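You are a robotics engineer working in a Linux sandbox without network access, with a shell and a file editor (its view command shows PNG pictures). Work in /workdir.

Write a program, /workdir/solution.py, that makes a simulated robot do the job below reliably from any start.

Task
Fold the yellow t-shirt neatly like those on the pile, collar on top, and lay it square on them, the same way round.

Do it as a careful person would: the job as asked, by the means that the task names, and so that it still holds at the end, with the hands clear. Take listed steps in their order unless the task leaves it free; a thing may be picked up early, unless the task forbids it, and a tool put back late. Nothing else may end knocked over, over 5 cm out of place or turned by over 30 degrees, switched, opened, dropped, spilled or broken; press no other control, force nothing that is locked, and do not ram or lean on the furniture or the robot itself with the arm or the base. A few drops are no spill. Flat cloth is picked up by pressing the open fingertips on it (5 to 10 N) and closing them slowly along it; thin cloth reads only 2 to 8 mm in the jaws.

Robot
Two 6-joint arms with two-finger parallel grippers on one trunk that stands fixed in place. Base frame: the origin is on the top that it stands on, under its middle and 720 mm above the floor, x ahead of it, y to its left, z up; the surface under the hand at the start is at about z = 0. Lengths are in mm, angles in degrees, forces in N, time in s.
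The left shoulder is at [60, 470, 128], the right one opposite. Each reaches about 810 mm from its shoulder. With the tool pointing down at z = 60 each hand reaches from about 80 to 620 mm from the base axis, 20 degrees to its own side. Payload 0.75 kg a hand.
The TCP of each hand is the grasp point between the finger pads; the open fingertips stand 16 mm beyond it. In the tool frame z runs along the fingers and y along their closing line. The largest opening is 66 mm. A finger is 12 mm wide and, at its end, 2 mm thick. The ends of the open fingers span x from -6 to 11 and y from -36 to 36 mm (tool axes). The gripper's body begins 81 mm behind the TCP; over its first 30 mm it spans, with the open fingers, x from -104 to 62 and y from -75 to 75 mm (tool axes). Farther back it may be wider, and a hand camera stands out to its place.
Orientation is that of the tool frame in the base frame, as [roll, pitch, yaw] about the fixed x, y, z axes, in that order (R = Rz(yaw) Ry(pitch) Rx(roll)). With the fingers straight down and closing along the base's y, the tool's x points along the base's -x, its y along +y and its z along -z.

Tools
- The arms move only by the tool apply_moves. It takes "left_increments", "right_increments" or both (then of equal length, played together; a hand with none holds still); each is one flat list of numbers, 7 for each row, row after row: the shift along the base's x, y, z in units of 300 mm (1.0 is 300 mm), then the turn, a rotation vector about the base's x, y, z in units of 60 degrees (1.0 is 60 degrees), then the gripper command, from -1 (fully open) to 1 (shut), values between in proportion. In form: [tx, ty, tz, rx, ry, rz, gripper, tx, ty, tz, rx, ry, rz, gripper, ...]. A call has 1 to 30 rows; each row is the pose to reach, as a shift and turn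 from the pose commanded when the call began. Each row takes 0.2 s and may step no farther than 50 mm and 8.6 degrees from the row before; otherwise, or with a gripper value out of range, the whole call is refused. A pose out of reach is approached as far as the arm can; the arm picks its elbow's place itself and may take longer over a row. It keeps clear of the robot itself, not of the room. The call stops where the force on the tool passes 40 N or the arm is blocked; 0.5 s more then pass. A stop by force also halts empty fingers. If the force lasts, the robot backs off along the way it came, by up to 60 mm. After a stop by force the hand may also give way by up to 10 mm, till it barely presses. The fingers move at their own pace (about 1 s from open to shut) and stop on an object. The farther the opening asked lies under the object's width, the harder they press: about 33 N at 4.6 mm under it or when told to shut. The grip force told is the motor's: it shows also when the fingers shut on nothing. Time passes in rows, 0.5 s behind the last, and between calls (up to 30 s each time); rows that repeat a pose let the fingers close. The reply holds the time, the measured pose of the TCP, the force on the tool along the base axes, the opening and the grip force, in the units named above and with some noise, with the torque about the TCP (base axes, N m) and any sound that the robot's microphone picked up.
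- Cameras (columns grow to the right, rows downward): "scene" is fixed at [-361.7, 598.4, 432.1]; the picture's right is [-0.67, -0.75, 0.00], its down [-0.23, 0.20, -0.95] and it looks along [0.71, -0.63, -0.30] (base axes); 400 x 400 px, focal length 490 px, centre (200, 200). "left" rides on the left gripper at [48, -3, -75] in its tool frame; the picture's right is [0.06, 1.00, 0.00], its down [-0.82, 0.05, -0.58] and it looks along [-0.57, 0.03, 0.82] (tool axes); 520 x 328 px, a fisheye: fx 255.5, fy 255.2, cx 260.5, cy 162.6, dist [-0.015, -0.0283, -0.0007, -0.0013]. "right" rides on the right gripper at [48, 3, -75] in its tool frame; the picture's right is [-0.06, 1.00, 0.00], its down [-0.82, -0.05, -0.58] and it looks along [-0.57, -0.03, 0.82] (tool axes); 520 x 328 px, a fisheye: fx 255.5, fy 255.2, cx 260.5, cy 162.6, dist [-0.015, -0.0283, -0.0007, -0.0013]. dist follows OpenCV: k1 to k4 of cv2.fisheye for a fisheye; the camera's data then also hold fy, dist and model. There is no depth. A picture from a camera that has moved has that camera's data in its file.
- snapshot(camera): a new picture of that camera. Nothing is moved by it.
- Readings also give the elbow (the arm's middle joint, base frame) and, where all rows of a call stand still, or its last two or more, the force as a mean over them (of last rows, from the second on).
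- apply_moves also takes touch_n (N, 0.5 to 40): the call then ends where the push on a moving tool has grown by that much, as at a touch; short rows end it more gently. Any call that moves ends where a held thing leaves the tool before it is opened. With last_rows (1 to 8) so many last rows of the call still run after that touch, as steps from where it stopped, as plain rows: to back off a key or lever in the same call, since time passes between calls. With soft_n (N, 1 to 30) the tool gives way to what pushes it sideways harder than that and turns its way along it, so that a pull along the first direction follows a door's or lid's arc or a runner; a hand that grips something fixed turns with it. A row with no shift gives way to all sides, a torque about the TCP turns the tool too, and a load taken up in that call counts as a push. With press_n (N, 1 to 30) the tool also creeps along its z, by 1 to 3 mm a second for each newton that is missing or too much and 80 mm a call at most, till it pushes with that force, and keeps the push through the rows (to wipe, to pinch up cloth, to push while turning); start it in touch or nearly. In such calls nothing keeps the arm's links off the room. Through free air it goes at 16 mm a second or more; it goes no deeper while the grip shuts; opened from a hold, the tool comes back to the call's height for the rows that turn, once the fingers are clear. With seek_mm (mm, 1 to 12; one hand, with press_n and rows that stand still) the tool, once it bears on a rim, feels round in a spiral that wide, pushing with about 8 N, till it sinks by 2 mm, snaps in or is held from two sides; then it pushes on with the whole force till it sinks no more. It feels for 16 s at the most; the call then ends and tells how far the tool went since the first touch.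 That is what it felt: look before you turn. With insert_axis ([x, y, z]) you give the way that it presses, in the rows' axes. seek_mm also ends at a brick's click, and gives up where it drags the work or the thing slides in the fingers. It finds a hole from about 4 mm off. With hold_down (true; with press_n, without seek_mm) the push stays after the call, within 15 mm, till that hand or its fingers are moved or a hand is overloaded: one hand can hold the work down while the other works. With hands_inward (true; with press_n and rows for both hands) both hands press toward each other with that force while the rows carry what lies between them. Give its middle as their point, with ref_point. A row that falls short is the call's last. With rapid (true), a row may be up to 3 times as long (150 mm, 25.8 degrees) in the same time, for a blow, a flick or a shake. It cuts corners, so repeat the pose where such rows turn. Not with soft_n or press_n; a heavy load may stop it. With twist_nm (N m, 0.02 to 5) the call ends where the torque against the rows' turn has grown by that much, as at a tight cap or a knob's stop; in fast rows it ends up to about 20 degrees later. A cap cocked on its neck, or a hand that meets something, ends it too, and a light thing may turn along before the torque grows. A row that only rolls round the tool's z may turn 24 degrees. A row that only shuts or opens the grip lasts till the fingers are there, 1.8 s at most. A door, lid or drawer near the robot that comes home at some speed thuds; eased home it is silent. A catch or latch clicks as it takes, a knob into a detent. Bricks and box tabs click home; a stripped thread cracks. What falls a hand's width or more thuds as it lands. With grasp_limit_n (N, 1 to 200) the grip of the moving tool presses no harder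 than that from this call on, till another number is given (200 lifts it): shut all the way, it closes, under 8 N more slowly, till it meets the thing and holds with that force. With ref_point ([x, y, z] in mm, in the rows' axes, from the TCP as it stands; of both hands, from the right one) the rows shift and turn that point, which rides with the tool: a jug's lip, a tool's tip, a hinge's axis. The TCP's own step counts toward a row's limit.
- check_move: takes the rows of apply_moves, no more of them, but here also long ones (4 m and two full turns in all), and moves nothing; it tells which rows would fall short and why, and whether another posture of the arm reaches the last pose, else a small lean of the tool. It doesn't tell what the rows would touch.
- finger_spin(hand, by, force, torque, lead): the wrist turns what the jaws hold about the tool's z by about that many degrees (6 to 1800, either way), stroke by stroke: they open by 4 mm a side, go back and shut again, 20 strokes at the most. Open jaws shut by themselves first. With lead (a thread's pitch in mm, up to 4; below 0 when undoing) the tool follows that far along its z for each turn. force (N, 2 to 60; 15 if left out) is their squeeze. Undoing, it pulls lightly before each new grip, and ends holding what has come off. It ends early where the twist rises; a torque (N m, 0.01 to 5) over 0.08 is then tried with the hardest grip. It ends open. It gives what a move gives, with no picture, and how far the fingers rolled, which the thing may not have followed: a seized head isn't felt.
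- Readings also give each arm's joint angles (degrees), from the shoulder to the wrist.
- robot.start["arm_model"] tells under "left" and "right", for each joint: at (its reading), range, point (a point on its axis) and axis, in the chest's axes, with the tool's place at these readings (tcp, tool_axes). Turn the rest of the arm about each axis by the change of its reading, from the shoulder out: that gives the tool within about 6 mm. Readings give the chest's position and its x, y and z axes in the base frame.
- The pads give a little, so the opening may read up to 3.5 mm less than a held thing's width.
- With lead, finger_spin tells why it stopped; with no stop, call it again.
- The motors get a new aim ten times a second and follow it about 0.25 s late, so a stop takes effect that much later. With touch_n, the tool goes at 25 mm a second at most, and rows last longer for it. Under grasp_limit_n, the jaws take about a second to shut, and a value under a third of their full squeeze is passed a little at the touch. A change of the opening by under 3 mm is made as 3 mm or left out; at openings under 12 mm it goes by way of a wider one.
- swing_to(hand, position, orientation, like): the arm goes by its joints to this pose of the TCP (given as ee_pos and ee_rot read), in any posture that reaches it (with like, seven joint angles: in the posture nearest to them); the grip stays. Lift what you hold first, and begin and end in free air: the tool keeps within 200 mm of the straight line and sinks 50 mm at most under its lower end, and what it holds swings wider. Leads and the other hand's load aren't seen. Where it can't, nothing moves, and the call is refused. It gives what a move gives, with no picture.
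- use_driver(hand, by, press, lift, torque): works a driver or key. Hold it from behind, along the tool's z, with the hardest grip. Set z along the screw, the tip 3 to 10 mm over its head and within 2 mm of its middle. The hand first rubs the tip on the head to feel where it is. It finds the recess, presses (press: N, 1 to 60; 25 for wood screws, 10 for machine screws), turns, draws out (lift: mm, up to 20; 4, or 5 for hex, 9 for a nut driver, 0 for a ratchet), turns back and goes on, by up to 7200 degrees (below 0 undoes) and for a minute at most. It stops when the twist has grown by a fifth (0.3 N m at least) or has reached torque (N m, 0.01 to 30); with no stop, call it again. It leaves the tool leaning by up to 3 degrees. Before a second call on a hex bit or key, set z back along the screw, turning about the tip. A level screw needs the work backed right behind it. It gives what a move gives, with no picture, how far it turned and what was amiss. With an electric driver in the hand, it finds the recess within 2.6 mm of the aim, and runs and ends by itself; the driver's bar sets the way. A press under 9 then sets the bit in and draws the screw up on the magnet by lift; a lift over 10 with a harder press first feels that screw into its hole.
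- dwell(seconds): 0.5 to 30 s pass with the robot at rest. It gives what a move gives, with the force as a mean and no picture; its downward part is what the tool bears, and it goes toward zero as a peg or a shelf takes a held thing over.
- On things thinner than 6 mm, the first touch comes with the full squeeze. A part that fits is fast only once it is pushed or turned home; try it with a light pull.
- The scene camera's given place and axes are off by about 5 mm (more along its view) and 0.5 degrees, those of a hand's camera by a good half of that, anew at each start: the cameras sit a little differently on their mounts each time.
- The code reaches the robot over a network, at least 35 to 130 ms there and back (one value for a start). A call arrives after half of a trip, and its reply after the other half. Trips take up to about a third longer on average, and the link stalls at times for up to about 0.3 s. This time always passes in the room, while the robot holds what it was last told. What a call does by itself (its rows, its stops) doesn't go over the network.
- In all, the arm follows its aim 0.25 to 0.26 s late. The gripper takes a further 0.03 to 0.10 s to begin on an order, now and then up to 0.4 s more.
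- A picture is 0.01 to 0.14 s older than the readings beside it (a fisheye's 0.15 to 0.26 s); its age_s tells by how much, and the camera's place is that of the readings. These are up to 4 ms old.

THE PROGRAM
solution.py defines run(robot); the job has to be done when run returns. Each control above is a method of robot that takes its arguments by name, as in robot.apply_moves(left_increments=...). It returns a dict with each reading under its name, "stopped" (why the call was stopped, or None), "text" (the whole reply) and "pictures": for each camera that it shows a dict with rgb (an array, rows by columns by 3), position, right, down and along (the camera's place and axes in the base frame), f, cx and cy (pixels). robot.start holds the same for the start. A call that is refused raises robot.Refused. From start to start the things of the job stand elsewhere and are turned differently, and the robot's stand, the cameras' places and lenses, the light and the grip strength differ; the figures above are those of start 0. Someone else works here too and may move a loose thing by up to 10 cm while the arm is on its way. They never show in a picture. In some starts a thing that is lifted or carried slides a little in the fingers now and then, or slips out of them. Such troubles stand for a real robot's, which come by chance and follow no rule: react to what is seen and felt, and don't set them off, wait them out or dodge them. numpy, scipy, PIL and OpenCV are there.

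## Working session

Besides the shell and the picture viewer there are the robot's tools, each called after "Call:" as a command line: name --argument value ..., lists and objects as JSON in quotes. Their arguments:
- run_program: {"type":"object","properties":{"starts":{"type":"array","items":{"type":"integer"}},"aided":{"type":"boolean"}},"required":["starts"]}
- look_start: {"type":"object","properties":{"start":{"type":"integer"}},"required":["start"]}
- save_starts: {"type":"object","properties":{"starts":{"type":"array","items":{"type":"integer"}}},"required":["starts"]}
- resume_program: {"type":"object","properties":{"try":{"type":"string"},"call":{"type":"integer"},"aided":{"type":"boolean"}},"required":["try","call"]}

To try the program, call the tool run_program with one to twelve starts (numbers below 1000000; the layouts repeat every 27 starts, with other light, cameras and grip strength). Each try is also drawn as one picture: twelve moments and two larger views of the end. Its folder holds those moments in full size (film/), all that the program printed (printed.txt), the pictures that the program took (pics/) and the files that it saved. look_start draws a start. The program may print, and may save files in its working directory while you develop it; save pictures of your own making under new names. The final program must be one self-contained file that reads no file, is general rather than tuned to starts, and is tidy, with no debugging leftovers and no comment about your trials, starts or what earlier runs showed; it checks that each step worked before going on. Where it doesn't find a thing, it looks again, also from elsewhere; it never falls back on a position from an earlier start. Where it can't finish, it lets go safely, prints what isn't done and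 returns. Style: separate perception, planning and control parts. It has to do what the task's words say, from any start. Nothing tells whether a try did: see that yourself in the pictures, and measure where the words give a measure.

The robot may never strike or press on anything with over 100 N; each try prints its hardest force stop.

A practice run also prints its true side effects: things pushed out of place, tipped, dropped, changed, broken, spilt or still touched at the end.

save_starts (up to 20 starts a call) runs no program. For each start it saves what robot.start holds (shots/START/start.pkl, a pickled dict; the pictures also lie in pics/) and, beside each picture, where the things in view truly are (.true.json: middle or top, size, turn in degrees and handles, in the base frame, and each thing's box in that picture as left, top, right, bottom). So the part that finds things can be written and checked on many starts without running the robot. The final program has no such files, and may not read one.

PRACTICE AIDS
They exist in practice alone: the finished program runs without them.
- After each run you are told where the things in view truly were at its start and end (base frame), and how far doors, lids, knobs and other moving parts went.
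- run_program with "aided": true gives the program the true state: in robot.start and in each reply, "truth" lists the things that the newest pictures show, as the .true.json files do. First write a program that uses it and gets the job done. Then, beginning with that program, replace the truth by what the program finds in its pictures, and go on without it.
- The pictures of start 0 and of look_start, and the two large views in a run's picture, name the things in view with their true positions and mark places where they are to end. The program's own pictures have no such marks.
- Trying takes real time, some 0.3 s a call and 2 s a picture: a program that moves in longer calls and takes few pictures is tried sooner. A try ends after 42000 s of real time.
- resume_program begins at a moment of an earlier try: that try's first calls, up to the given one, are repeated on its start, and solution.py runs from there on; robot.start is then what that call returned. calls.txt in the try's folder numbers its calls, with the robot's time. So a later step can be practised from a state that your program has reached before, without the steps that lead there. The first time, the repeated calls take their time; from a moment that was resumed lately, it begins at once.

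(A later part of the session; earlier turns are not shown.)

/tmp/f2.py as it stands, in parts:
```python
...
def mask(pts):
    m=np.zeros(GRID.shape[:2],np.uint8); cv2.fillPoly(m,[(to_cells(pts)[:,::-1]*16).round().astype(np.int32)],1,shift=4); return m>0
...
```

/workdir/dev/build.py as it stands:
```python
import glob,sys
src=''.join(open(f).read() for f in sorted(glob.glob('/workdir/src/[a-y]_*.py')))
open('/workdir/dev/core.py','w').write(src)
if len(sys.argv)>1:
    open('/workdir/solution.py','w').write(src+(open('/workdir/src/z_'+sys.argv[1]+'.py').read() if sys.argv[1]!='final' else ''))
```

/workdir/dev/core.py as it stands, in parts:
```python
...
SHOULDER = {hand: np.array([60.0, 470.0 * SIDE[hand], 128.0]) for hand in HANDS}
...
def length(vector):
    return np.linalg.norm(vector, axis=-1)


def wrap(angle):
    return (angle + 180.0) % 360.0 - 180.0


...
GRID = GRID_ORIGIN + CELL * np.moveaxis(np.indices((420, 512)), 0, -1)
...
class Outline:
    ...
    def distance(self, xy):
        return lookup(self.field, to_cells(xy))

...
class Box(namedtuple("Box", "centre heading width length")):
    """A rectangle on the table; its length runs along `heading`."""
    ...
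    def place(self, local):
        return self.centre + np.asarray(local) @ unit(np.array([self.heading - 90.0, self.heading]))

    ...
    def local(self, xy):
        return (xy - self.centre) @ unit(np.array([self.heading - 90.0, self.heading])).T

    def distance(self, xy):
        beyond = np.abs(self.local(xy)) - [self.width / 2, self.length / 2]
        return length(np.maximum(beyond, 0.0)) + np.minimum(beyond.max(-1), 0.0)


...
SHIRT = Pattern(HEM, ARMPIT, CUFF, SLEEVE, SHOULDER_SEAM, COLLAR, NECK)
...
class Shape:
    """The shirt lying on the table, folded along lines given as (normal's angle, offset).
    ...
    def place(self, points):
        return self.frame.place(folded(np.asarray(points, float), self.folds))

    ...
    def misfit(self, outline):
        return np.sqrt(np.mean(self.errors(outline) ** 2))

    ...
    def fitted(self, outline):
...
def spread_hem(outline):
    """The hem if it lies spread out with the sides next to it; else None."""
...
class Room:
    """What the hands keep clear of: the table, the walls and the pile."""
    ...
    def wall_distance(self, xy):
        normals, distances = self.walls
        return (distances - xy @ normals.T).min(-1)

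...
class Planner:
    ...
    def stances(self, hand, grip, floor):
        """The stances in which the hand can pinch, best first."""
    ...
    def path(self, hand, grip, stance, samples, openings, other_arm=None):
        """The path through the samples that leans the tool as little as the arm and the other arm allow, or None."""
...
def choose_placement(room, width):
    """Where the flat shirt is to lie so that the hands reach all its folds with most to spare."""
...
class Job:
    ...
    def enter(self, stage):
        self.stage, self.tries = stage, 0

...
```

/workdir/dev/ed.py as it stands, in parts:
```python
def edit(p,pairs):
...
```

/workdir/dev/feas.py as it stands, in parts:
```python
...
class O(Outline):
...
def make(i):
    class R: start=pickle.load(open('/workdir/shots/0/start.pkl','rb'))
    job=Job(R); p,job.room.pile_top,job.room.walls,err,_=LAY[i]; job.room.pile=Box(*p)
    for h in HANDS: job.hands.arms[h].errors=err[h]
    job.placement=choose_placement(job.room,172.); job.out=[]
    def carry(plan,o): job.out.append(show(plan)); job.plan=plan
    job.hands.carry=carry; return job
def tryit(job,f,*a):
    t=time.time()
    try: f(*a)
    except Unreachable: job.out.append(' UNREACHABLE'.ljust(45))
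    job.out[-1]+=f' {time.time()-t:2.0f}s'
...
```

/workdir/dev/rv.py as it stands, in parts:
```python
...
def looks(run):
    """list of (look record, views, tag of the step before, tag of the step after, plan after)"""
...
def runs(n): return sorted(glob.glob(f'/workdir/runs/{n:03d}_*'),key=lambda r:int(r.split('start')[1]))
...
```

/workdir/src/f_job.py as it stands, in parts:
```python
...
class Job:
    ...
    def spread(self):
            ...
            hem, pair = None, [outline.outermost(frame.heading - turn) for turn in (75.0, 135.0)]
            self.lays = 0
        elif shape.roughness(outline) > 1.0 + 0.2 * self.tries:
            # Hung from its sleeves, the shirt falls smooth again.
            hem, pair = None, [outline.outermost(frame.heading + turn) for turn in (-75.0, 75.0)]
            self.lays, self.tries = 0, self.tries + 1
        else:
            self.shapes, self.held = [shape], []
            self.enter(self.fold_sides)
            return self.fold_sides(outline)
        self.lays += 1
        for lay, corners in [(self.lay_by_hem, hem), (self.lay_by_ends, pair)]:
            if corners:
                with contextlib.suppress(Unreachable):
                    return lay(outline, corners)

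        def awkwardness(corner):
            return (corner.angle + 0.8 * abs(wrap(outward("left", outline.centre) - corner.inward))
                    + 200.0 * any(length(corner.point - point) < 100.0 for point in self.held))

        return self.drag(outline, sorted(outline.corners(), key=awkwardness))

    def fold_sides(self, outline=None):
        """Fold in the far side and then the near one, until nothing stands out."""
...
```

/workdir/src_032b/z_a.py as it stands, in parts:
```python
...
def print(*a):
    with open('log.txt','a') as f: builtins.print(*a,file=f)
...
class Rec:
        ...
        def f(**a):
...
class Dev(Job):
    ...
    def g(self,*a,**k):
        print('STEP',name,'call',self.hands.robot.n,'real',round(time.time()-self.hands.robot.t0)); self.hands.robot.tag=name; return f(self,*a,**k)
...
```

```bash
cd /workdir/dev; cat > /tmp/reg2.py <<'EOF'
import sys,pickle,builtins; sys.path.insert(0,'/workdir/dev')
from feas import *
import core
np.set_printoptions(precision=0,suppress=True,linewidth=200)
core.print=lambda *a:None
for i,V,J in[(6,0,2),(22,2,0),(25,1,0)]:
    job=make(i); rng=np.random.default_rng(i); f=job.placement.frame
    for v in range(V+1):
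        d=rng.normal(size=2)*12; t=rng.normal()*4; sh=Shape(f.place(d),f.heading+t); rng.normal(size=2); rng.normal()
    job.shapes=[sh]; job.enter(job.fold_sides)
    folds=[[],[(0.,84.)],[(0.,84.),(180.,88.)]][J]
    job.shapes=[Shape(sh.frame.centre,sh.frame.heading,folds)]
    o=O(job.shapes[0].distance(GRID,SHIRT)<0); P=job.hands.planner; c=P.carry
    def carry(g,w):
        for h in g:
            try: c({h:g[h]},{h:w[h]}); ok='ok'
            except Unreachable: ok='NO'
            print('  ',h,g[h].point,'reach',round(length(g[h].point-SHOULDER[h][:2])),'wall',round(job.room.wall_distance(g[h].point)),'stances',len(P.stances(h,g[h],0.)),ok)
        return c(g,w)
    P.carry=carry; print(i,f[:2],d,round(t,1)); tryit(job,job.fold_sides,o)
EOF
python3 /tmp/reg2.py
cat > /tmp/n1.py <<'EOF'
import sys,pickle; sys.path.insert(0,'/workdir/dev'); sys.path.insert(0,'/tmp')
from rv import *
from feas import O
from f2 import mask
np.set_printoptions(precision=1,suppress=True,linewidth=200)
D=[]
for r in runs(32):
    K=looks(r); room=Room(); room.walls=K[0]['walls']; room.pile=Box(*K[0]['pile']); pl=choose_placement(room,room.pile.width)
    for k in K:
        if k['before']=='lay_by_hem' and k['plans']:
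            o=O(mask(k['points'])); sh=pl.fitted(o)
            if sh.misfit(o)<10: D.append(np.r_[pl.frame.local(sh.frame.centre),wrap(sh.frame.heading-pl.frame.heading)])
D=np.array(D); print(len(D),D.mean(0),D.std(0),D.min(0),D.max(0))
EOF
python3 /tmp/n1.py
```

```text
6 (array([376.,  84.]), np.float64(117.5)) [13. 21.] -10.2
   left [390. 309.] reach 367 wall 320 stances 432 ok
   right [250. 265.] reach 759 wall 372 stances 0 NO
22 (array([376.,  84.]), np.float64(117.5)) [26. 11.] 6.4
   left [527. 317.] reach 491 wall 146 stances 382 ok
   right [629.  19.] reach 750 wall 44 stances 0 NO
   left [527. 317.] reach 491 wall 146 stances 382 ok
   right [621.  42.] reach 760 wall 51 stances 0 NO
   left [527. 317.] reach 491 wall 146 stances 382 ok
   right [611.  57.] reach 762 wall 61 stances 0 NO
   left [527. 317.] reach 491 wall 146 stances 382 ok
   right [597.  79.] reach 767 wall 76 stances 0 NO
25 (array([376.,  84.]), np.float64(117.5)) [13. -6.] 8.9
   left [514. 300.] reach 484 wall 209 stances 413 ok
   right [628.   9.] reach 743 wall 97 stances 0 NO
   left [514. 300.] reach 484 wall 209 stances 413 ok
   right [621.  29.] reach 750 wall 104 stances 0 NO
   left [514. 300.] reach 484 wall 209 stances 413 ok
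   right [606.  49.] reach 753 wall 119 stances 0 NO
   left [514. 300.] reach 484 wall 209 stances 413 ok
   right [592.  68.] reach 757 wall 133 stances 0 NO
25 [ 0.8  1.6 -0.8] [15.2  5.1  5.1] [-18.3  -7.5 -22.6] [58.8 12.8  5.1]
```

```bash
cd /workdir/dev; cat > /tmp/e7.py <<'EOF'
import sys; sys.path.insert(0,'/workdir/dev')
from ed import edit
edit('f_job.py',[
('''            self.enter(self.fold_sides)
            return self.fold_sides(outline)
''','''            self.enter(self.fold_sides)
            with contextlib.suppress(Unreachable):
                return self.fold_sides(outline)
            # Where a side is out of reach, the shirt is laid in its place once more.
            self.enter(self.spread)
            hem, pair = spread_hem(outline), None
'''),
])
EOF
python3 /tmp/e7.py; python3 build.py; cat ../src/f_job.py
```

```text
# ---------------------------------------------------------------------------
# The job
# ---------------------------------------------------------------------------

STEP_LIMIT, ROUND_STEPS = 44, 12
# The strip is made a little wider at its hem, so that a pinch at the folded shirt's side gets both halves.
TAPER = 1.5
# The half with the collar is made this much longer than the pile, and is carried this far below the collar.
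OVERLAP, BELOW_COLLAR = 12.0, 73.0
# The strip bulges by this much once it is folded in half; its first side rolls this far over the line aimed at.
BULGE, OVERROLL = 8.0, 10.0
TRAILS = {"left": 470.0, "right": 170.0}


class Job:
    """Looks at the shirt, checks the last step, and has the hands do the next."""

    def __init__(self, robot):
        self.room = Room()
        self.hands = Hands(robot, self.room)
        self.stage = self.survey
        self.reference = self.placement = None
        self.shapes, self.held, self.misses = [], [], []
        self.lays = self.tries = 0
        self.steps_left, self.leeway, self.flaw = STEP_LIMIT, 1.0, None

    def enter(self, stage):
        self.stage, self.tries = stage, 0

    def require(self, condition, trouble):
        """Begin anew with spreading the shirt unless the condition holds."""
        if not condition:
            self.enter(self.spread)
            raise Setback(trouble)

    # Looking

    def survey(self):
        self.hands.bend_elbows()
        views = self.hands.views(LOOK + LOOK_AGAIN + SURVEY)
        calibrate(self.hands.arms, views)
        self.reference = table_texture(views)
        self.room.walls = find_walls(views)
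        self.room.pile, self.room.pile_top = find_pile(views)
        self.placement = choose_placement(self.room, self.room.pile.width - BULGE)
        self.enter(self.spread)

    def views(self, stations):
        views = self.hands.views(stations)
        for view in views:
            register(view, self.reference)
        return views

    def outline(self, views, thickness):
        """The shirt's outline, on the table or on the pile."""
        outline = Outline(views, thickness)
        bed = float(self.room.surface(outline.centre))
        return Outline(views, bed + thickness) if bed else outline

    def look(self, thickness, stations=LOOK):
        """See where the pile and the shirt lie now; where the shirt is not all seen, look from elsewhere too."""
        views = self.views(stations)
        pile = follow_pile(views, self.room.pile, self.room.pile_top) or self.room.pile
        moved, self.room.pile = length(pile.centre - self.room.pile.centre) > 20.0, pile
        if moved:
            self.placement = choose_placement(self.room, pile.width - BULGE)
        try:
            outline = self.outline(views, thickness)
            if outline.poorly_seen < 0.02:
                return outline
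        except Setback:
            pass
        return self.outline(views + self.views(LOOK_AGAIN), thickness)

    # Moving the cloth

    def attempt(self, action, outline, options):
        """Carry out the first of the options, pairs of grips and ways, that the hands can reach.

        Returns where the hands have let go.
        """
        for grips, ways in options:
            spots = np.array([grip.point for grip in grips.values()])
            if sum(length(spots[:, None] - miss).min(1).max() < 25.0 for miss in self.misses) >= 2:
                continue
            try:
                plan = self.hands.planner.carry(grips, ways)
            except Unreachable:
                continue
            print(action)
            self.misses.append(spots)
            self.hands.carry(plan, outline)
            self.misses.clear()
            return {hand: way[-1].point for hand, way in ways.items()}
        self.misses.clear()
        raise Unreachable("the hands cannot reach the shirt as it lies")

    def drag(self, outline, corners):
        """Hang the shirt from one corner and trail it out on the table.

        From where the left hand cannot get at it well, the right hand only fetches it to the middle.
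        """
        aside = length(outline.centre - SHOULDER["right"][:2]) < 400.0 and not self.room.surface(outline.centre)
        ends = self.attempt("Trailing the shirt from a corner", outline, (
            ({hand: grip}, {hand: dragging(self.room, grip, grip.inward + 180.0 + swerve, more, TRAILS[hand])})
            for hand in (HANDS[::-1] if aside else HANDS) for grip in map(outline.grip, corners)
            for swerve in (0.0, -45.0, 45.0, -90.0, 90.0) for more in (0.0, 360.0, -360.0)))
        self.held, self.lays = [] if "right" in ends else [ends["left"]], 0

    def lay_by_ends(self, outline, corners):
        """Hold the shirt by two corners, the left hand's first, and lay it out away from the robot."""
        grips = dict(zip(HANDS, map(outline.grip, corners)))
        gap = min(length(grips["left"].point - grips["right"].point) + 10.0, SLEEVE_GAP)
        pile_side = max(self.room.pile.place([side * self.room.pile.width / 2, self.room.pile.length / 2])[1]
                        for side in (1, -1))
        middle = np.array([min(self.room.wall_distance(np.array([300.0, 0.0])) + 225.0, 590.0),
                           np.clip(pile_side + 185.0, 70.0, 130.0)])
        ends = {hand: middle + [0.0, SIDE[hand] * gap / 2] for hand in HANDS}
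        closings = {hand: -15.0 * SIDE[hand] for hand in HANDS}
        self.attempt("Laying it out by two corners", outline, (
            (grips, laying(self.room, grips, ends, 0.0, SLEEVE_HANG, drag, closings)) for drag in (90.0, 40.0, 0.0)))
        self.held = list(ends.values())

    def lay_by_hem(self, outline, hem):
        """Hold the shirt by its hem corners and lay it in its place, the other side up unless it was just laid so."""
        frame, turning = self.placement.frame, bool(self.held)
        sides = {hand: -SIDE[hand] if turning else SIDE[hand] for hand in HANDS}
        grips = {hand: outline.edge_grip(Corner(hem.corners[side], hem.axis + side * 45.0), hem.axis + side * 45.0,
                                         hem.axis) for hand, side in sides.items()}
        gap = length(swept(grips["left"]) - swept(grips["right"])) + hem.slack + 2.0
        ends = {hand: frame.place([SIDE[hand] * gap / 2, HEM[1] + 25.0]) for hand in HANDS}
        self.attempt("Laying it out by its hem", outline, (
            (grips, laying(self.room, grips, ends, frame.heading + 180.0, HEM_HANG - 10.0, drag, None, float(turning)))
            for drag in (70.0, 45.0, 20.0, -10.0)))
        self.held = []

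    def fold_side(self, outline, frame, fold, sleeve, hem):
        """Roll a side over the fold line: the left hand takes the sleeve, the right one the hem."""
        side, along = round(unit(fold[0])[0]), frame.local(outline.points)[:, 1]
        toward = frame.heading + 90.0 * side
        sleeves = [outline.edge_grip(outline.outermost(toward + 180.0, along > 60.0), toward, toward)]
        hems = [outline.edge_grip(outline.outermost(toward + 135.0 * side, along < 0.0),
                                  frame.heading + side * 45.0, toward)]
        hems += [outline.edge_grip(outline.outermost(toward + 180.0, np.abs(along - level) < 6.0), toward, toward)
                 for level in np.maximum(HEM[1], along.min() - 10.0) + np.array([35.0, 55.0, 75.0])]
        options = [{hand: grip for hand, grip in zip(HANDS, pair) if grip}
                   for pair in itertools.product(sleeves if sleeve else [None], hems if hem else [None])]
        self.attempt("Folding in a side", outline, (
            (grips, {hand: folding(grip, frame, fold) for hand, grip in grips.items()}) for grips in options))

    def fold_half(self, outline, strip):
        """Take the strip by its shoulders and lay them on its hem."""
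        grips = {hand: outline.shoulder_grip(strip, SIDE[hand]) for hand in HANDS}
        ways = {hand: halving(grip, strip, self.room.pile.length + OVERLAP) for hand, grip in grips.items()}
        self.attempt("Folding it in half", outline, [(grips, ways)])

    def lay_on_pile(self, outline, packet):
        """Take the folded shirt by both sides, and lay it on the pile."""
        grips = {hand: outline.side_grip(packet, -SIDE[hand], BELOW_COLLAR + 10.0 * len(self.misses)) for hand in HANDS}
        self.attempt("Laying it on the pile", outline, (
            ({hand: grips[hand]._replace(skew=skew) for hand in HANDS}, stacking(self.room, grips, packet, dodge, comb))
            for skew in (10.0, 30.0, 90.0) for dodge in (0.0, 15.0, 30.0, 45.0, 55.0) for comb in (COMB, 0.0)))

    # The stages

    def spread(self):
        """Take the next step toward a shirt that lies flat and face down in its place."""
        outline = self.look(3.0)
        shape = self.placement.fitted(outline)
        frame = shape.frame
        if shape.misfit(outline) > SHIRT_FITS or abs(wrap(frame.heading - self.placement.frame.heading)) > 12.0:
            hem = self.lays < 6 and (spread_hem(outline) or trailing_hem(outline, self.held))
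            pair = self.lays < 3 and far_pair(outline, self.held)
        elif neckline_strength(outline.views, "yellow", frame.place([0.0, COLLAR[1]]), frame.heading, 3.0) > FRONT_SEAM:
            # Face up: drawn out by its far side, the shirt comes to lie so that it can be turned over.
            hem, pair = None, [outline.outermost(frame.heading - turn) for turn in (75.0, 135.0)]
            self.lays = 0
        elif shape.roughness(outline) > 1.0 + 0.2 * self.tries:
            # Hung from its sleeves, the shirt falls smooth again.
            hem, pair = None, [outline.outermost(frame.heading + turn) for turn in (-75.0, 75.0)]
            self.lays, self.tries = 0, self.tries + 1
        else:
            self.shapes, self.held = [shape], []
            self.enter(self.fold_sides)
            with contextlib.suppress(Unreachable):
                return self.fold_sides(outline)
            # Where a side is out of reach, the shirt is laid in its place once more.
            self.enter(self.spread)
            hem, pair = spread_hem(outline), None
        self.lays += 1
        for lay, corners in [(self.lay_by_hem, hem), (self.lay_by_ends, pair)]:
            if corners:
                with contextlib.suppress(Unreachable):
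                    return lay(outline, corners)

        def awkwardness(corner):
            return (corner.angle + 0.8 * abs(wrap(outward("left", outline.centre) - corner.inward))
                    + 200.0 * any(length(corner.point - point) < 100.0 for point in self.held))

        return self.drag(outline, sorted(outline.corners(), key=awkwardness))

    def fold_sides(self, outline=None):
        """Fold in the far side and then the near one, until nothing stands out."""
        outline = outline or self.look(6.0)
        shape = min((shape.fitted(outline) for shape in self.shapes), key=lambda shape: shape.misfit(outline))
        self.shapes, points = [shape], shape.frame.local(outline.points)
        half = (self.room.pile.width - BULGE) / 2
        near = np.clip(2 * half - shape.folds[0][1], half - 18.0, half + 18.0) if shape.folds else half
        for index, fold in enumerate([(TAPER, half + OVERROLL), (180.0 - TAPER, near)]):
            outside = points[beyond_fold(points, *fold)[0][:, 0] > 25.0, 1]
            sleeve, hem = (outside > 0.0).any(), (outside < -100.0).any()
            if sleeve or hem:
                self.tries += 1
                self.require(self.tries <= 5, "the sides do not stay folded")
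                if index == len(shape.folds):
                    self.shapes.append(shape.folded_along(fold))
                return self.fold_side(outline, shape.frame, fold, sleeve, hem)
        self.enter(self.halve)
        self.halve(outline)

    def halve(self, outline=None):
        outline = outline or self.look(8.0)
        strip = outline.long_box(self.shapes[0].frame.heading)
        self.require(strip.length > 380.0 and strip.width < self.room.pile.width + 45.0,
                     "the folded sides do not make a straight strip")
        self.fold_half(outline, strip)
        self.enter(self.stack)

    def stack(self):
        """Carry a neatly folded shirt to the pile; the job is done once it is seen to lie neatly there."""
        outline = self.look(14.0, LOOK + self.hands.stations_over(self.room.pile))
        arrived = bool(self.room.surface(outline.centre))
        toward = self.room.pile.heading if arrived else self.shapes[0].frame.heading + 180.0
        packet = Packet(outline, toward, self.room.pile)
        self.flaw = packet.fold_flaw(self.leeway) or (packet.place_flaw if arrived else packet.loft_flaw)(self.leeway)
        if self.flaw and self.steps_left > ROUND_STEPS:
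            print("Starting again:", self.flaw)
            self.leeway = min(self.leeway + 0.08, 1.24)
            self.enter(self.spread)
            self.drag(outline, [outline.outermost(packet.box.heading + turn) for turn in (0.0, 45.0, -45.0)])
        elif arrived:
            print(f"It measures {packet.box.width:.0f} by {packet.box.length:.0f} mm,",
                  f"and its edges lie within {packet.offset():.0f} mm of the pile's")
            self.hands.travel({})
            self.enter(None)
        else:
            self.lay_on_pile(outline, packet.box)

    def step(self):
        """Run the present stage. After a setback the hands let go, so that the next step starts with a new look."""
        self.steps_left -= 1
        try:
            return self.stage()
        except (Setback, self.hands.robot.Refused) as trouble:
            print("Setback:", trouble)
            if isinstance(trouble, Unreachable):
                self.enter(self.spread)
        self.hands.let_go()


def run(robot):
    job = Job(robot)
    while job.stage and job.steps_left:
        job.step()
    if job.stage:
        print("Not done: the yellow t-shirt has not been folded and laid on the pile.")
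    elif job.flaw:
        print("Not done: the yellow t-shirt is on the pile, but", job.flaw + ".")
    else:
        print("The yellow t-shirt lies neatly folded on the pile.")
```

```bash
cd /workdir/dev; python3 build.py; time python3 dry.py 6 | tail -25; awk 'length>120{print FILENAME": "FNR}' ../src/*.py; wc -l ../src/*.py
```

```text
6 lay_by_hem cpu 3.0 sim 19.6 awake 14.4  l [301. 294.] skew 0 lean 0/40/35 top 425 r [276.   2.] skew 0 lean 0/90/0 top 425
  pile [-0.1  0.   0.3]
 fold [ 1.5 95.9] [1, 1] shape [374.7  92.1] 120.3 [] 0.7
Folding in a side
6 fold_side cpu 1.4 sim 14.2 awake 8.6  l [522. 293.] skew -0 lean 0/0/0 top 90 r [602.  -9.] skew -10 lean 42/48/22 top 67
  pile [0. 0. 0.]
 fold [178.5  87.6] [1, 1] shape [375.5  92.4] 120.2 [-1.9 84.3] 0.6
Folding in a side
6 fold_side cpu 1.3 sim 16.6 awake 8.0  l [128.  64.] skew 0 lean 0/0/0 top 90 r [ 350. -156.] skew -0 lean 0/0/0 top 67
  pile [ 0.1  0.2 -0.2]
 strip [376.4  90.3 120.3 184.  420.9]
Folding it in half
   !! t=243.3 clearance 15 margin -4
6 fold_half cpu 1.4 sim 20.2 awake 11.4  l [351. 292.] skew 0 lean 3/23/13 top 205 r [213. 212.] skew -1 lean 42/48/35 top 205
  pile [0.1 0.2 0.2]
 packet [387.4  71.4 300.1] 183x218 f0.95 g3/6 s11.8 None
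loft 26.0
Laying it on the pile
6 lay_on_pile cpu 4.6 sim 17.4 awake 9.4  l [468.  74.] skew 0 lean 9/14/9 top 195 r [345.   6.] skew 3 lean 36/36/36 top 195
  pile unseen
ON PILE [-0.4 -0.3  0. ] 182x221 f1.00 g0/1 s13.1 None
PLACE OK
It measures 182 by 221 mm, and its edges lie within 3 mm of the pile's
DONE None
6 total sim 305 awake 76
../src/z_a.py: 12
../src/z_a.py: 17
../src/z_a.py: 25
../src/z_a.py: 38
../src/z_a.py: 45
../src/z_a.py: 48
../src/z_a.py: 58
../src/z_a.py: 69
../src/z_a.py: 74
../src/z_p.py: 17
../src/z_q.py: 2
../src/z_q.py: 20
../src/z_r.py: 5
../src/z_r.py: 8
../src/z_r.py: 15
   193 ../src/a_geometry.py
   445 ../src/b_perception.py
   207 ../src/c_shape.py
   398 ../src/d_planning.py
   202 ../src/e_control.py
   271 ../src/f_job.py
    90 ../src/z_a.py
    21 ../src/z_p.py
    24 ../src/z_q.py
    16 ../src/z_r.py
  1867 total
real	0m53.683s
user	0m53.053s
sys	0m2.235s
```

```bash
cd /workdir; cat src/f_job.py
```

```text
# ---------------------------------------------------------------------------
# The job
# ---------------------------------------------------------------------------

STEP_LIMIT, ROUND_STEPS = 44, 12
# The strip is made a little wider at its hem, so that a pinch at the folded shirt's side gets both halves.
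TAPER = 1.5
# The half with the collar is made this much longer than the pile, and is carried this far below the collar.
OVERLAP, BELOW_COLLAR = 12.0, 73.0
# The strip bulges by this much once it is folded in half; its first side rolls this far over the line aimed at.
BULGE, OVERROLL = 8.0, 10.0
TRAILS = {"left": 470.0, "right": 170.0}


class Job:
    """Looks at the shirt, checks the last step, and has the hands do the next."""

    def __init__(self, robot):
        self.room = Room()
        self.hands = Hands(robot, self.room)
        self.stage = self.survey
        self.reference = self.placement = None
        self.shapes, self.held, self.misses = [], [], []
        self.lays = self.tries = 0
        self.steps_left, self.leeway, self.flaw = STEP_LIMIT, 1.0, None

    def enter(self, stage):
        self.stage, self.tries = stage, 0

    def require(self, condition, trouble):
        """Begin anew with spreading the shirt unless the condition holds."""
        if not condition:
            self.enter(self.spread)
            raise Setback(trouble)

    # Looking

    def survey(self):
        self.hands.bend_elbows()
        views = self.hands.views(LOOK + LOOK_AGAIN + SURVEY)
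        calibrate(self.hands.arms, views)
        self.reference = table_texture(views)
        self.room.walls = find_walls(views)
        self.room.pile, self.room.pile_top = find_pile(views)
        self.placement = choose_placement(self.room, self.room.pile.width - BULGE)
        self.enter(self.spread)

    def views(self, stations):
        views = self.hands.views(stations)
        for view in views:
            register(view, self.reference)
        return views

    def outline(self, views, thickness):
        """The shirt's outline, on the table or on the pile."""
        outline = Outline(views, thickness)
        bed = float(self.room.surface(outline.centre))
        return Outline(views, bed + thickness) if bed else outline

    def look(self, thickness, stations=LOOK):
        """See where the pile and the shirt lie now; where the shirt is not all seen, look from elsewhere too."""
        views = self.views(stations)
        pile = follow_pile(views, self.room.pile, self.room.pile_top) or self.room.pile
        moved, self.room.pile = length(pile.centre - self.room.pile.centre) > 20.0, pile
        if moved:
            self.placement = choose_placement(self.room, pile.width - BULGE)
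        try:
            outline = self.outline(views, thickness)
            if outline.poorly_seen < 0.02:
                return outline
        except Setback:
            pass
        return self.outline(views + self.views(LOOK_AGAIN), thickness)

    # Moving the cloth

    def attempt(self, action, outline, options):
        """Carry out the first of the options, pairs of grips and ways, that the hands can reach.

        Returns where the hands have let go.
        """
        for grips, ways in options:
            spots = np.array([grip.point for grip in grips.values()])
            if sum(length(spots[:, None] - miss).min(1).max() < 25.0 for miss in self.misses) >= 2:
                continue
            try:
                plan = self.hands.planner.carry(grips, ways)
            except Unreachable:
                continue
            print(action)
            self.misses.append(spots)
            self.hands.carry(plan, outline)
            self.misses.clear()
            return {hand: way[-1].point for hand, way in ways.items()}
        self.misses.clear()
        raise Unreachable("the hands cannot reach the shirt as it lies")

    def drag(self, outline, corners):
        """Hang the shirt from one corner and trail it out on the table.

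        From where the left hand cannot get at it well, the right hand only fetches it to the middle.
        """
        aside = length(outline.centre - SHOULDER["right"][:2]) < 400.0 and not self.room.surface(outline.centre)
        ends = self.attempt("Trailing the shirt from a corner", outline, (
            ({hand: grip}, {hand: dragging(self.room, grip, grip.inward + 180.0 + swerve, more, TRAILS[hand])})
            for hand in (HANDS[::-1] if aside else HANDS) for grip in map(outline.grip, corners)
            for swerve in (0.0, -45.0, 45.0, -90.0, 90.0) for more in (0.0, 360.0, -360.0)))
        self.held, self.lays = [] if "right" in ends else [ends["left"]], 0

    def lay_by_ends(self, outline, corners):
        """Hold the shirt by two corners, the left hand's first, and lay it out away from the robot."""
        grips = dict(zip(HANDS, map(outline.grip, corners)))
        gap = min(length(grips["left"].point - grips["right"].point) + 10.0, SLEEVE_GAP)
        pile_side = max(self.room.pile.place([side * self.room.pile.width / 2, self.room.pile.length / 2])[1]
                        for side in (1, -1))
        middle = np.array([min(self.room.wall_distance(np.array([300.0, 0.0])) + 225.0, 590.0),
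                           np.clip(pile_side + 185.0, 70.0, 130.0)])
        ends = {hand: middle + [0.0, SIDE[hand] * gap / 2] for hand in HANDS}
        closings = {hand: -15.0 * SIDE[hand] for hand in HANDS}
        self.attempt("Laying it out by two corners", outline, (
            (grips, laying(self.room, grips, ends, 0.0, SLEEVE_HANG, drag, closings)) for drag in (90.0, 40.0, 0.0)))
        self.held = list(ends.values())

    def lay_by_hem(self, outline, hem):
        """Hold the shirt by its hem corners and lay it in its place, the other side up unless it was just laid so."""
        frame, turning = self.placement.frame, bool(self.held)
        sides = {hand: -SIDE[hand] if turning else SIDE[hand] for hand in HANDS}
        grips = {hand: outline.edge_grip(Corner(hem.corners[side], hem.axis + side * 45.0), hem.axis + side * 45.0,
                                         hem.axis) for hand, side in sides.items()}
        gap = length(swept(grips["left"]) - swept(grips["right"])) + hem.slack + 2.0
        ends = {hand: frame.place([SIDE[hand] * gap / 2, HEM[1] + 25.0]) for hand in HANDS}
        self.attempt("Laying it out by its hem", outline, (
            (grips, laying(self.room, grips, ends, frame.heading + 180.0, HEM_HANG - 10.0, drag, None, float(turning)))
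            for drag in (70.0, 45.0, 20.0, -10.0)))
        self.held = []

    def fold_side(self, outline, frame, fold, sleeve, hem):
        """Roll a side over the fold line: the left hand takes the sleeve, the right one the hem."""
        side, along = round(unit(fold[0])[0]), frame.local(outline.points)[:, 1]
        toward = frame.heading + 90.0 * side
        sleeves = [outline.edge_grip(outline.outermost(toward + 180.0, along > 60.0), toward, toward)]
        hems = [outline.edge_grip(outline.outermost(toward + 135.0 * side, along < 0.0),
                                  frame.heading + side * 45.0, toward)]
        hems += [outline.edge_grip(outline.outermost(toward + 180.0, np.abs(along - level) < 6.0), toward, toward)
                 for level in np.maximum(HEM[1], along.min() - 10.0) + np.array([35.0, 55.0, 75.0])]
        options = [{hand: grip for hand, grip in zip(HANDS, pair) if grip}
                   for pair in itertools.product(sleeves if sleeve else [None], hems if hem else [None])]
        self.attempt("Folding in a side", outline, (
            (grips, {hand: folding(grip, frame, fold) for hand, grip in grips.items()}) for grips in options))

    def fold_half(self, outline, strip):
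        """Take the strip by its shoulders and lay them on its hem."""
        grips = {hand: outline.shoulder_grip(strip, SIDE[hand]) for hand in HANDS}
        ways = {hand: halving(grip, strip, self.room.pile.length + OVERLAP) for hand, grip in grips.items()}
        self.attempt("Folding it in half", outline, [(grips, ways)])

    def lay_on_pile(self, outline, packet):
        """Take the folded shirt by both sides, and lay it on the pile."""
        grips = {hand: outline.side_grip(packet, -SIDE[hand], BELOW_COLLAR + 10.0 * len(self.misses)) for hand in HANDS}
        self.attempt("Laying it on the pile", outline, (
            ({hand: grips[hand]._replace(skew=skew) for hand in HANDS}, stacking(self.room, grips, packet, dodge, comb))
            for skew in (10.0, 30.0, 90.0) for dodge in (0.0, 15.0, 30.0, 45.0, 55.0) for comb in (COMB, 0.0)))

    # The stages

    def spread(self):
        """Take the next step toward a shirt that lies flat and face down in its place."""
        outline = self.look(3.0)
        shape = self.placement.fitted(outline)
        frame = shape.frame
        if shape.misfit(outline) > SHIRT_FITS or abs(wrap(frame.heading - self.placement.frame.heading)) > 12.0:
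            hem = self.lays < 6 and (spread_hem(outline) or trailing_hem(outline, self.held))
            pair = self.lays < 3 and far_pair(outline, self.held)
        elif neckline_strength(outline.views, "yellow", frame.place([0.0, COLLAR[1]]), frame.heading, 3.0) > FRONT_SEAM:
            # Face up: drawn out by its far side, the shirt comes to lie so that it can be turned over.
            hem, pair = None, [outline.outermost(frame.heading - turn) for turn in (75.0, 135.0)]
            self.lays = 0
        elif shape.roughness(outline) > 1.0 + 0.2 * self.tries:
            # Hung from its sleeves, the shirt falls smooth again.
            hem, pair = None, [outline.outermost(frame.heading + turn) for turn in (-75.0, 75.0)]
            self.lays, self.tries = 0, self.tries + 1
        else:
            self.shapes, self.held = [shape], []
            self.enter(self.fold_sides)
            with contextlib.suppress(Unreachable):
                return self.fold_sides(outline)
            # Where a side is out of reach, the shirt is laid in its place once more.
            self.enter(self.spread)
            hem, pair = spread_hem(outline), None
        self.lays += 1
        for lay, corners in [(self.lay_by_hem, hem), (self.lay_by_ends, pair)]:
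            if corners:
                with contextlib.suppress(Unreachable):
                    return lay(outline, corners)

        def awkwardness(corner):
            return (corner.angle + 0.8 * abs(wrap(outward("left", outline.centre) - corner.inward))
                    + 200.0 * any(length(corner.point - point) < 100.0 for point in self.held))

        return self.drag(outline, sorted(outline.corners(), key=awkwardness))

    def fold_sides(self, outline=None):
        """Fold in the far side and then the near one, until nothing stands out."""
        outline = outline or self.look(6.0)
        shape = min((shape.fitted(outline) for shape in self.shapes), key=lambda shape: shape.misfit(outline))
        self.shapes, points = [shape], shape.frame.local(outline.points)
        half = (self.room.pile.width - BULGE) / 2
        near = np.clip(2 * half - shape.folds[0][1], half - 18.0, half + 18.0) if shape.folds else half
        for index, fold in enumerate([(TAPER, half + OVERROLL), (180.0 - TAPER, near)]):
            outside = points[beyond_fold(points, *fold)[0][:, 0] > 25.0, 1]
            sleeve, hem = (outside > 0.0).any(), (outside < -100.0).any()
            if sleeve or hem:
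                self.tries += 1
                self.require(self.tries <= 5, "the sides do not stay folded")
                if index == len(shape.folds):
                    self.shapes.append(shape.folded_along(fold))
                return self.fold_side(outline, shape.frame, fold, sleeve, hem)
        self.enter(self.halve)
        self.halve(outline)

    def halve(self, outline=None):
        outline = outline or self.look(8.0)
        strip = outline.long_box(self.shapes[0].frame.heading)
        self.require(strip.length > 380.0 and strip.width < self.room.pile.width + 45.0,
                     "the folded sides do not make a straight strip")
        self.fold_half(outline, strip)
        self.enter(self.stack)

    def stack(self):
        """Carry a neatly folded shirt to the pile; the job is done once it is seen to lie neatly there."""
        outline = self.look(14.0, LOOK + self.hands.stations_over(self.room.pile))
        arrived = bool(self.room.surface(outline.centre))
        toward = self.room.pile.heading if arrived else self.shapes[0].frame.heading + 180.0
        packet = Packet(outline, toward, self.room.pile)
        self.flaw = packet.fold_flaw(self.leeway) or (packet.place_flaw if arrived else packet.loft_flaw)(self.leeway)
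        if self.flaw and self.steps_left > ROUND_STEPS:
            print("Starting again:", self.flaw)
            self.leeway = min(self.leeway + 0.08, 1.24)
            self.enter(self.spread)
            self.drag(outline, [outline.outermost(packet.box.heading + turn) for turn in (0.0, 45.0, -45.0)])
        elif arrived:
            print(f"It measures {packet.box.width:.0f} by {packet.box.length:.0f} mm,",
                  f"and its edges lie within {packet.offset():.0f} mm of the pile's")
            self.hands.travel({})
            self.enter(None)
        else:
            self.lay_on_pile(outline, packet.box)

    def step(self):
        """Run the present stage. After a setback the hands let go, so that the next step starts with a new look."""
        self.steps_left -= 1
        try:
            return self.stage()
        except (Setback, self.hands.robot.Refused) as trouble:
            print("Setback:", trouble)
            if isinstance(trouble, Unreachable):
                self.enter(self.spread)
        self.hands.let_go()


def run(robot):
    job = Job(robot)
    while job.stage and job.steps_left:
        job.step()
    if job.stage:
        print("Not done: the yellow t-shirt has not been folded and laid on the pile.")
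    elif job.flaw:
        print("Not done: the yellow t-shirt is on the pile, but", job.flaw + ".")
    else:
        print("The yellow t-shirt lies neatly folded on the pile.")
```

```bash
cd /workdir; cat src/e_control.py
```

```text
# ---------------------------------------------------------------------------
# Control
# ---------------------------------------------------------------------------

# Camera stations of both hands: fingertips, outward lean, spin.
LOOK = [(((420, 200, 370), 25, 160), ((420, -150, 350), 28, 160)),
        (((220, 190, 300), 15, 150), ((170, -200, 310), 15, 150)),
        (((440, 100, 360), 35, 125), ((440, -120, 370), 35, 125))]
LOOK_AGAIN = [(((330, 120, 360), 25, 160), ((330, -150, 350), 25, 160)),
              (((400, 200, 280), 0, 90), ((400, -170, 280), 0, 90)),
              (((80, 150, 220), 25, 160), ((80, -150, 230), 25, 160)),
              (((-60, 250, 220), 0, 125), ((-60, -250, 230), 0, 125))]
SURVEY = [(((420, 130, 180), 35, 90), ((420, -150, 180), 35, 90)),
          (((400, 200, 200), 0, 0), ((400, -170, 200), 0, 0)),
          (((410, 190, 250), 10, -80), ((410, -170, 250), 10, -80))]

ROW_SHIFT, ROW_TURN, CALL_ROWS = 46.0, 8.0, 30
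HOLDING_WIDTH = 0.6


def tcp(links):
    return links.tip - TCP_TO_TIP * links.tool[..., 2]


def subdivided(rows, parts):
    steps = np.arange((len(rows) - 1) * parts + 1) / parts
    return np.stack([np.interp(steps, np.arange(len(rows)), column) for column in rows.T], -1)


class Hands:
    """Moves both arms along joint paths, pinches and releases, and takes pictures."""

    def __init__(self, robot, room):
        self.robot, self.room, self.reading = robot, room, robot.start
        self.arms = {hand: Arm(hand) for hand in HANDS}
        self.planner = Planner(self.arms, room)
        self.aims = {hand: self.joints(hand) for hand in HANDS}
        self.openings = dict.fromkeys(HANDS, FULL_OPENING)
        self.adrift = set(HANDS)
        self.fingers = {}

    def joints(self, hand):
        mirror = -SIDE[hand]
        return np.delete(self.reading[hand + "_joint angles"], 2) * [mirror, 1, 1, mirror, 1, mirror]

    def tip(self, hand):
        return self.arms[hand].links(self.joints(hand)).tip

    def holding(self, hand, thickness=0.0):
        return self.reading[hand + "_grip_width"] > max(HOLDING_WIDTH, 0.6 * thickness)

    def play(self, rows):
        """Send rows of joint angles, in as many calls as they need."""
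        while len(next(iter(rows.values()))):
            increments = {}
            for hand, joints in rows.items():
                origin, links = forward(hand, self.aims[hand]), forward(hand, joints[:CALL_ROWS])
                grip = np.full(len(links.tip), 1.0 - 2.0 * self.openings[hand] / FULL_OPENING)
                increments[hand] = np.c_[(tcp(links) - tcp(origin)) / 300.0,
                                         rotation_between(origin.tool, links.tool) / 60.0, grip]
            turned = np.max([length(values[:, 3:6]) for values in increments.values()], 0) * 60.0
            count = np.argmax(np.r_[turned, 180.0] > 170.0)
            self.reading = self.robot.apply_moves(**{hand + "_increments": values[:count].ravel().tolist()
                                                     for hand, values in increments.items()})
            if self.reading["stopped"] or "out of reach" in self.reading["text"]:
                self.aims.update({hand: self.joints(hand) for hand in rows})
                self.adrift.update(rows)
                raise Setback(self.reading["stopped"] or "a hand fell short of its path")
            self.aims.update({hand: joints[count - 1] for hand, joints in rows.items()})
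            rows = {hand: joints[count:] for hand, joints in rows.items()}

    def follow(self, paths, paces=ROW_SHIFT, wait_before=0, wait_after=0):
        """Go from the present aims along joint paths of equal length."""
        paths = {hand: subdivided(np.vstack([self.aims[hand], joints]), 4) for hand, joints in paths.items()}
        paces, needs = np.repeat(paces, 4) if np.ndim(paces) else paces, []
        for hand, joints in paths.items():
            links = forward(hand, joints)
            needs += [length(np.diff(tcp(links), axis=0)) / np.minimum(paces, ROW_SHIFT),
                      length(rotation_between(links.tool[:-1], links.tool[1:])) / ROW_TURN]
        clock = np.r_[0.0, np.cumsum(np.max(needs, 0) + 1e-6)]
        ticks = np.linspace(0.0, clock[-1], int(np.ceil(clock[-1])) + 1)[1:]
        ticks = np.r_[[0.0] * wait_before, ticks, [clock[-1]] * wait_after]
        self.play({hand: np.stack([np.interp(ticks, clock, column) for column in joints.T], -1)
                   for hand, joints in paths.items()})

    def travel(self, goals, descents=None):
        """Go through free air with open hands and come to rest; a hand without a goal is parked."""
        goals = {hand: goals[hand] if hand in goals else self.planner.parked(hand) for hand in HANDS}
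        ends = {**goals, **(descents or {})}
        self.openings = dict.fromkeys(HANDS, FULL_OPENING)
        self.follow({hand: np.vstack([joints, np.linspace(goals[hand], ends[hand], 5)])
                     for hand, joints in self.planner.route(self.aims, goals).items()}, wait_after=3)

    def bend_elbows(self):
        """Get a stretched arm to bend the usual way: with the wrist at its limit it cannot bend the other."""
        for hand in HANDS:
            joints = self.aims[hand].copy()
            if joints[2] < 20.0:
                joints[2], joints[4] = max(joints[2], 11.2), 126.0
                self.follow({hand: np.linspace(joints, joints + [0, -15, 30, 0, 0, 0], 10)}, 20.0)

    def anchor(self):
        """Tell the robot the aims outright, where its own may have come to differ from them."""
        for hand in sorted(self.adrift):
            links = forward(hand, self.aims[hand])
            angles = Rotation.from_matrix(links.tool).as_euler("xyz", degrees=True)
            self.reading = self.robot.swing_to(hand=hand, position=tcp(links).tolist(), orientation=angles.tolist(),
                                               like=list(self.reading[hand + "_joint angles"]))
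        self.adrift.clear()

    def view(self, hand):
        return View(self.arms[hand], self.robot.snapshot(camera=hand)["pictures"][hand], self.joints(hand))

    def views(self, stations):
        views = []
        for station in stations:
            self.travel({hand: self.arms[hand].joints(*view_pose(hand, *pose)) for hand, pose in zip(HANDS, station)})
            views += [self.view(hand) for hand in HANDS]
        for view in views:
            self.fingers[view.arm.hand] = self.fingers.get(view.arm.hand, True) & ~view.open
        self.anchor()
        return views

    def stations_over(self, pile):
        """Camera stations from which the right hand sees the pile from above."""
        poses = [((*pile.centre + shift, 330), 0, spin) for shift, spin in [((80, 0), 90), ((-80, 60), 160)]]
        return [(LOOK[1][0], pose) for pose in poses if self.planner.feasible("right", *view_pose("right", *pose))]

    def press_depth(self, hand, point):
        """How far to aim under the cloth for a push of some 8 N: the arm is softer the farther it reaches.

        On the pile the fingers stay above the other shirts.
        """
        if self.room.surface(point[:2], PILE_MARGIN):
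            return -10.0
        return np.clip(length(point[:2] - SHOULDER[hand][:2]) / 100.0, 2.5, 7.0)

    def pinch(self, plan, outline):
        """Look closely, press the open fingertips on the cloth and shut them. Returns the corrections."""
        grips = plan.grips
        poses = {hand: (at_height(grips[hand].point, path.tips[0, 2]), path.tools[0])
                 for hand, path in plan.paths.items()}
        hovers = {hand: self.arms[hand].joints(tip + HOVER * UP, tool) for hand, (tip, tool) in poses.items()}
        self.travel({hand: joints - [0, 8, 0, 0, 0, 0] for hand, joints in hovers.items()}, hovers)
        shifts, lags, goals, depths = {}, {}, {}, {}
        for hand, (tip, _) in poses.items():
            shifts[hand] = at_height(outline.shift_in(self.view(hand), self.fingers[hand], grips[hand]), 0.0)
            lags[hand], depths[hand] = self.tip(hand) - (tip + HOVER * UP), self.press_depth(hand, tip)
            goals[hand] = tip + shifts[hand] - lags[hand] - depths[hand] * UP
        self.openings.update({hand: grip.opening for hand, grip in grips.items()})
        heights, paces = np.array([25.0, 12.0, 0.0]), np.array([25.0, 13.0, 12.0])
        for _ in range(5):
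            self.follow({hand: self.arms[hand].joints(goals[hand] + heights[:, None] * UP, tool)
                         for hand, (_, tool) in poses.items()}, paces)
            held_up = {hand: (self.tip(hand) - goals[hand] - lags[hand])[2] for hand in poses}
            if all(held_up[hand] > 0.55 * depths[hand] for hand in poses):
                break
            for hand in poses:
                goals[hand] = goals[hand] - (depths[hand] - held_up[hand]) * UP
            heights, paces = np.zeros(1), 12.0
        self.openings.update(dict.fromkeys(poses, 0.0))
        shares = np.array([[0.35], [0.7], [1.0]])[-3 if any(grip.sweep for grip in grips.values()) else -1:]
        self.play({hand: self.arms[hand].joints(goals[hand] + shares * (plan.paths[hand].tips[0] - tip), tool)
                   for hand, (tip, tool) in poses.items()})
        if len(shares) > 1:
            self.play({hand: self.aims[hand][None] for hand in poses})
        if not all(self.holding(hand, grip.thickness) for hand, grip in grips.items()):
            raise Setback("the fingers caught too little cloth")
        return shifts

    def carry(self, plan, outline):
        """Pinch the cloth, take it along the planned paths, and let go before their last leg."""
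        shifts = self.pinch(plan, outline)
        paths = {hand: leading(hand, self.arms[hand].joints(path.tips + shifts[hand], path.tools))
                 for hand, path in plan.paths.items()}
        try:
            for first, last in zip(plan.rests, plan.rests[1:]):
                releasing = last == plan.rests[-1]
                if releasing:
                    self.openings.update(dict.fromkeys(paths, plan.opening))
                self.follow({hand: joints[first + 1:last + 1] for hand, joints in paths.items()},
                            plan.paces[first:last], wait_before=int(releasing))
                if not releasing and not all(self.holding(hand) for hand in paths):
                    raise Setback("the cloth slipped out of the fingers")
        except Setback:
            self.take_back(paths)
            raise

    def take_back(self, paths):
        """Return the cloth that the hands still hold the way it came."""
        if any(self.openings[hand] == 0.0 and self.holding(hand) for hand in paths):
            reached = sum(length(joints - self.aims[hand]) for hand, joints in paths.items()).argmin()
            self.follow({hand: joints[1:reached][::-1] for hand, joints in paths.items()}, 35.0)

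    def let_go(self):
        """Open the hands and lift them clear, as far as they can move."""
        self.openings.update({hand: PINCH_OPENING for hand in HANDS if self.openings[hand] == 0.0})
        rises = {hand: np.linspace(np.zeros(6), [0.0, 8.0 * (self.tip(hand)[2] < 150.0), 0.0, 0.0, 0.0, 0.0], 5)
                 for hand in HANDS}
        with contextlib.suppress(Setback, self.robot.Refused):
            self.follow({hand: self.aims[hand] - rises[hand] for hand in HANDS}, wait_before=1)
```

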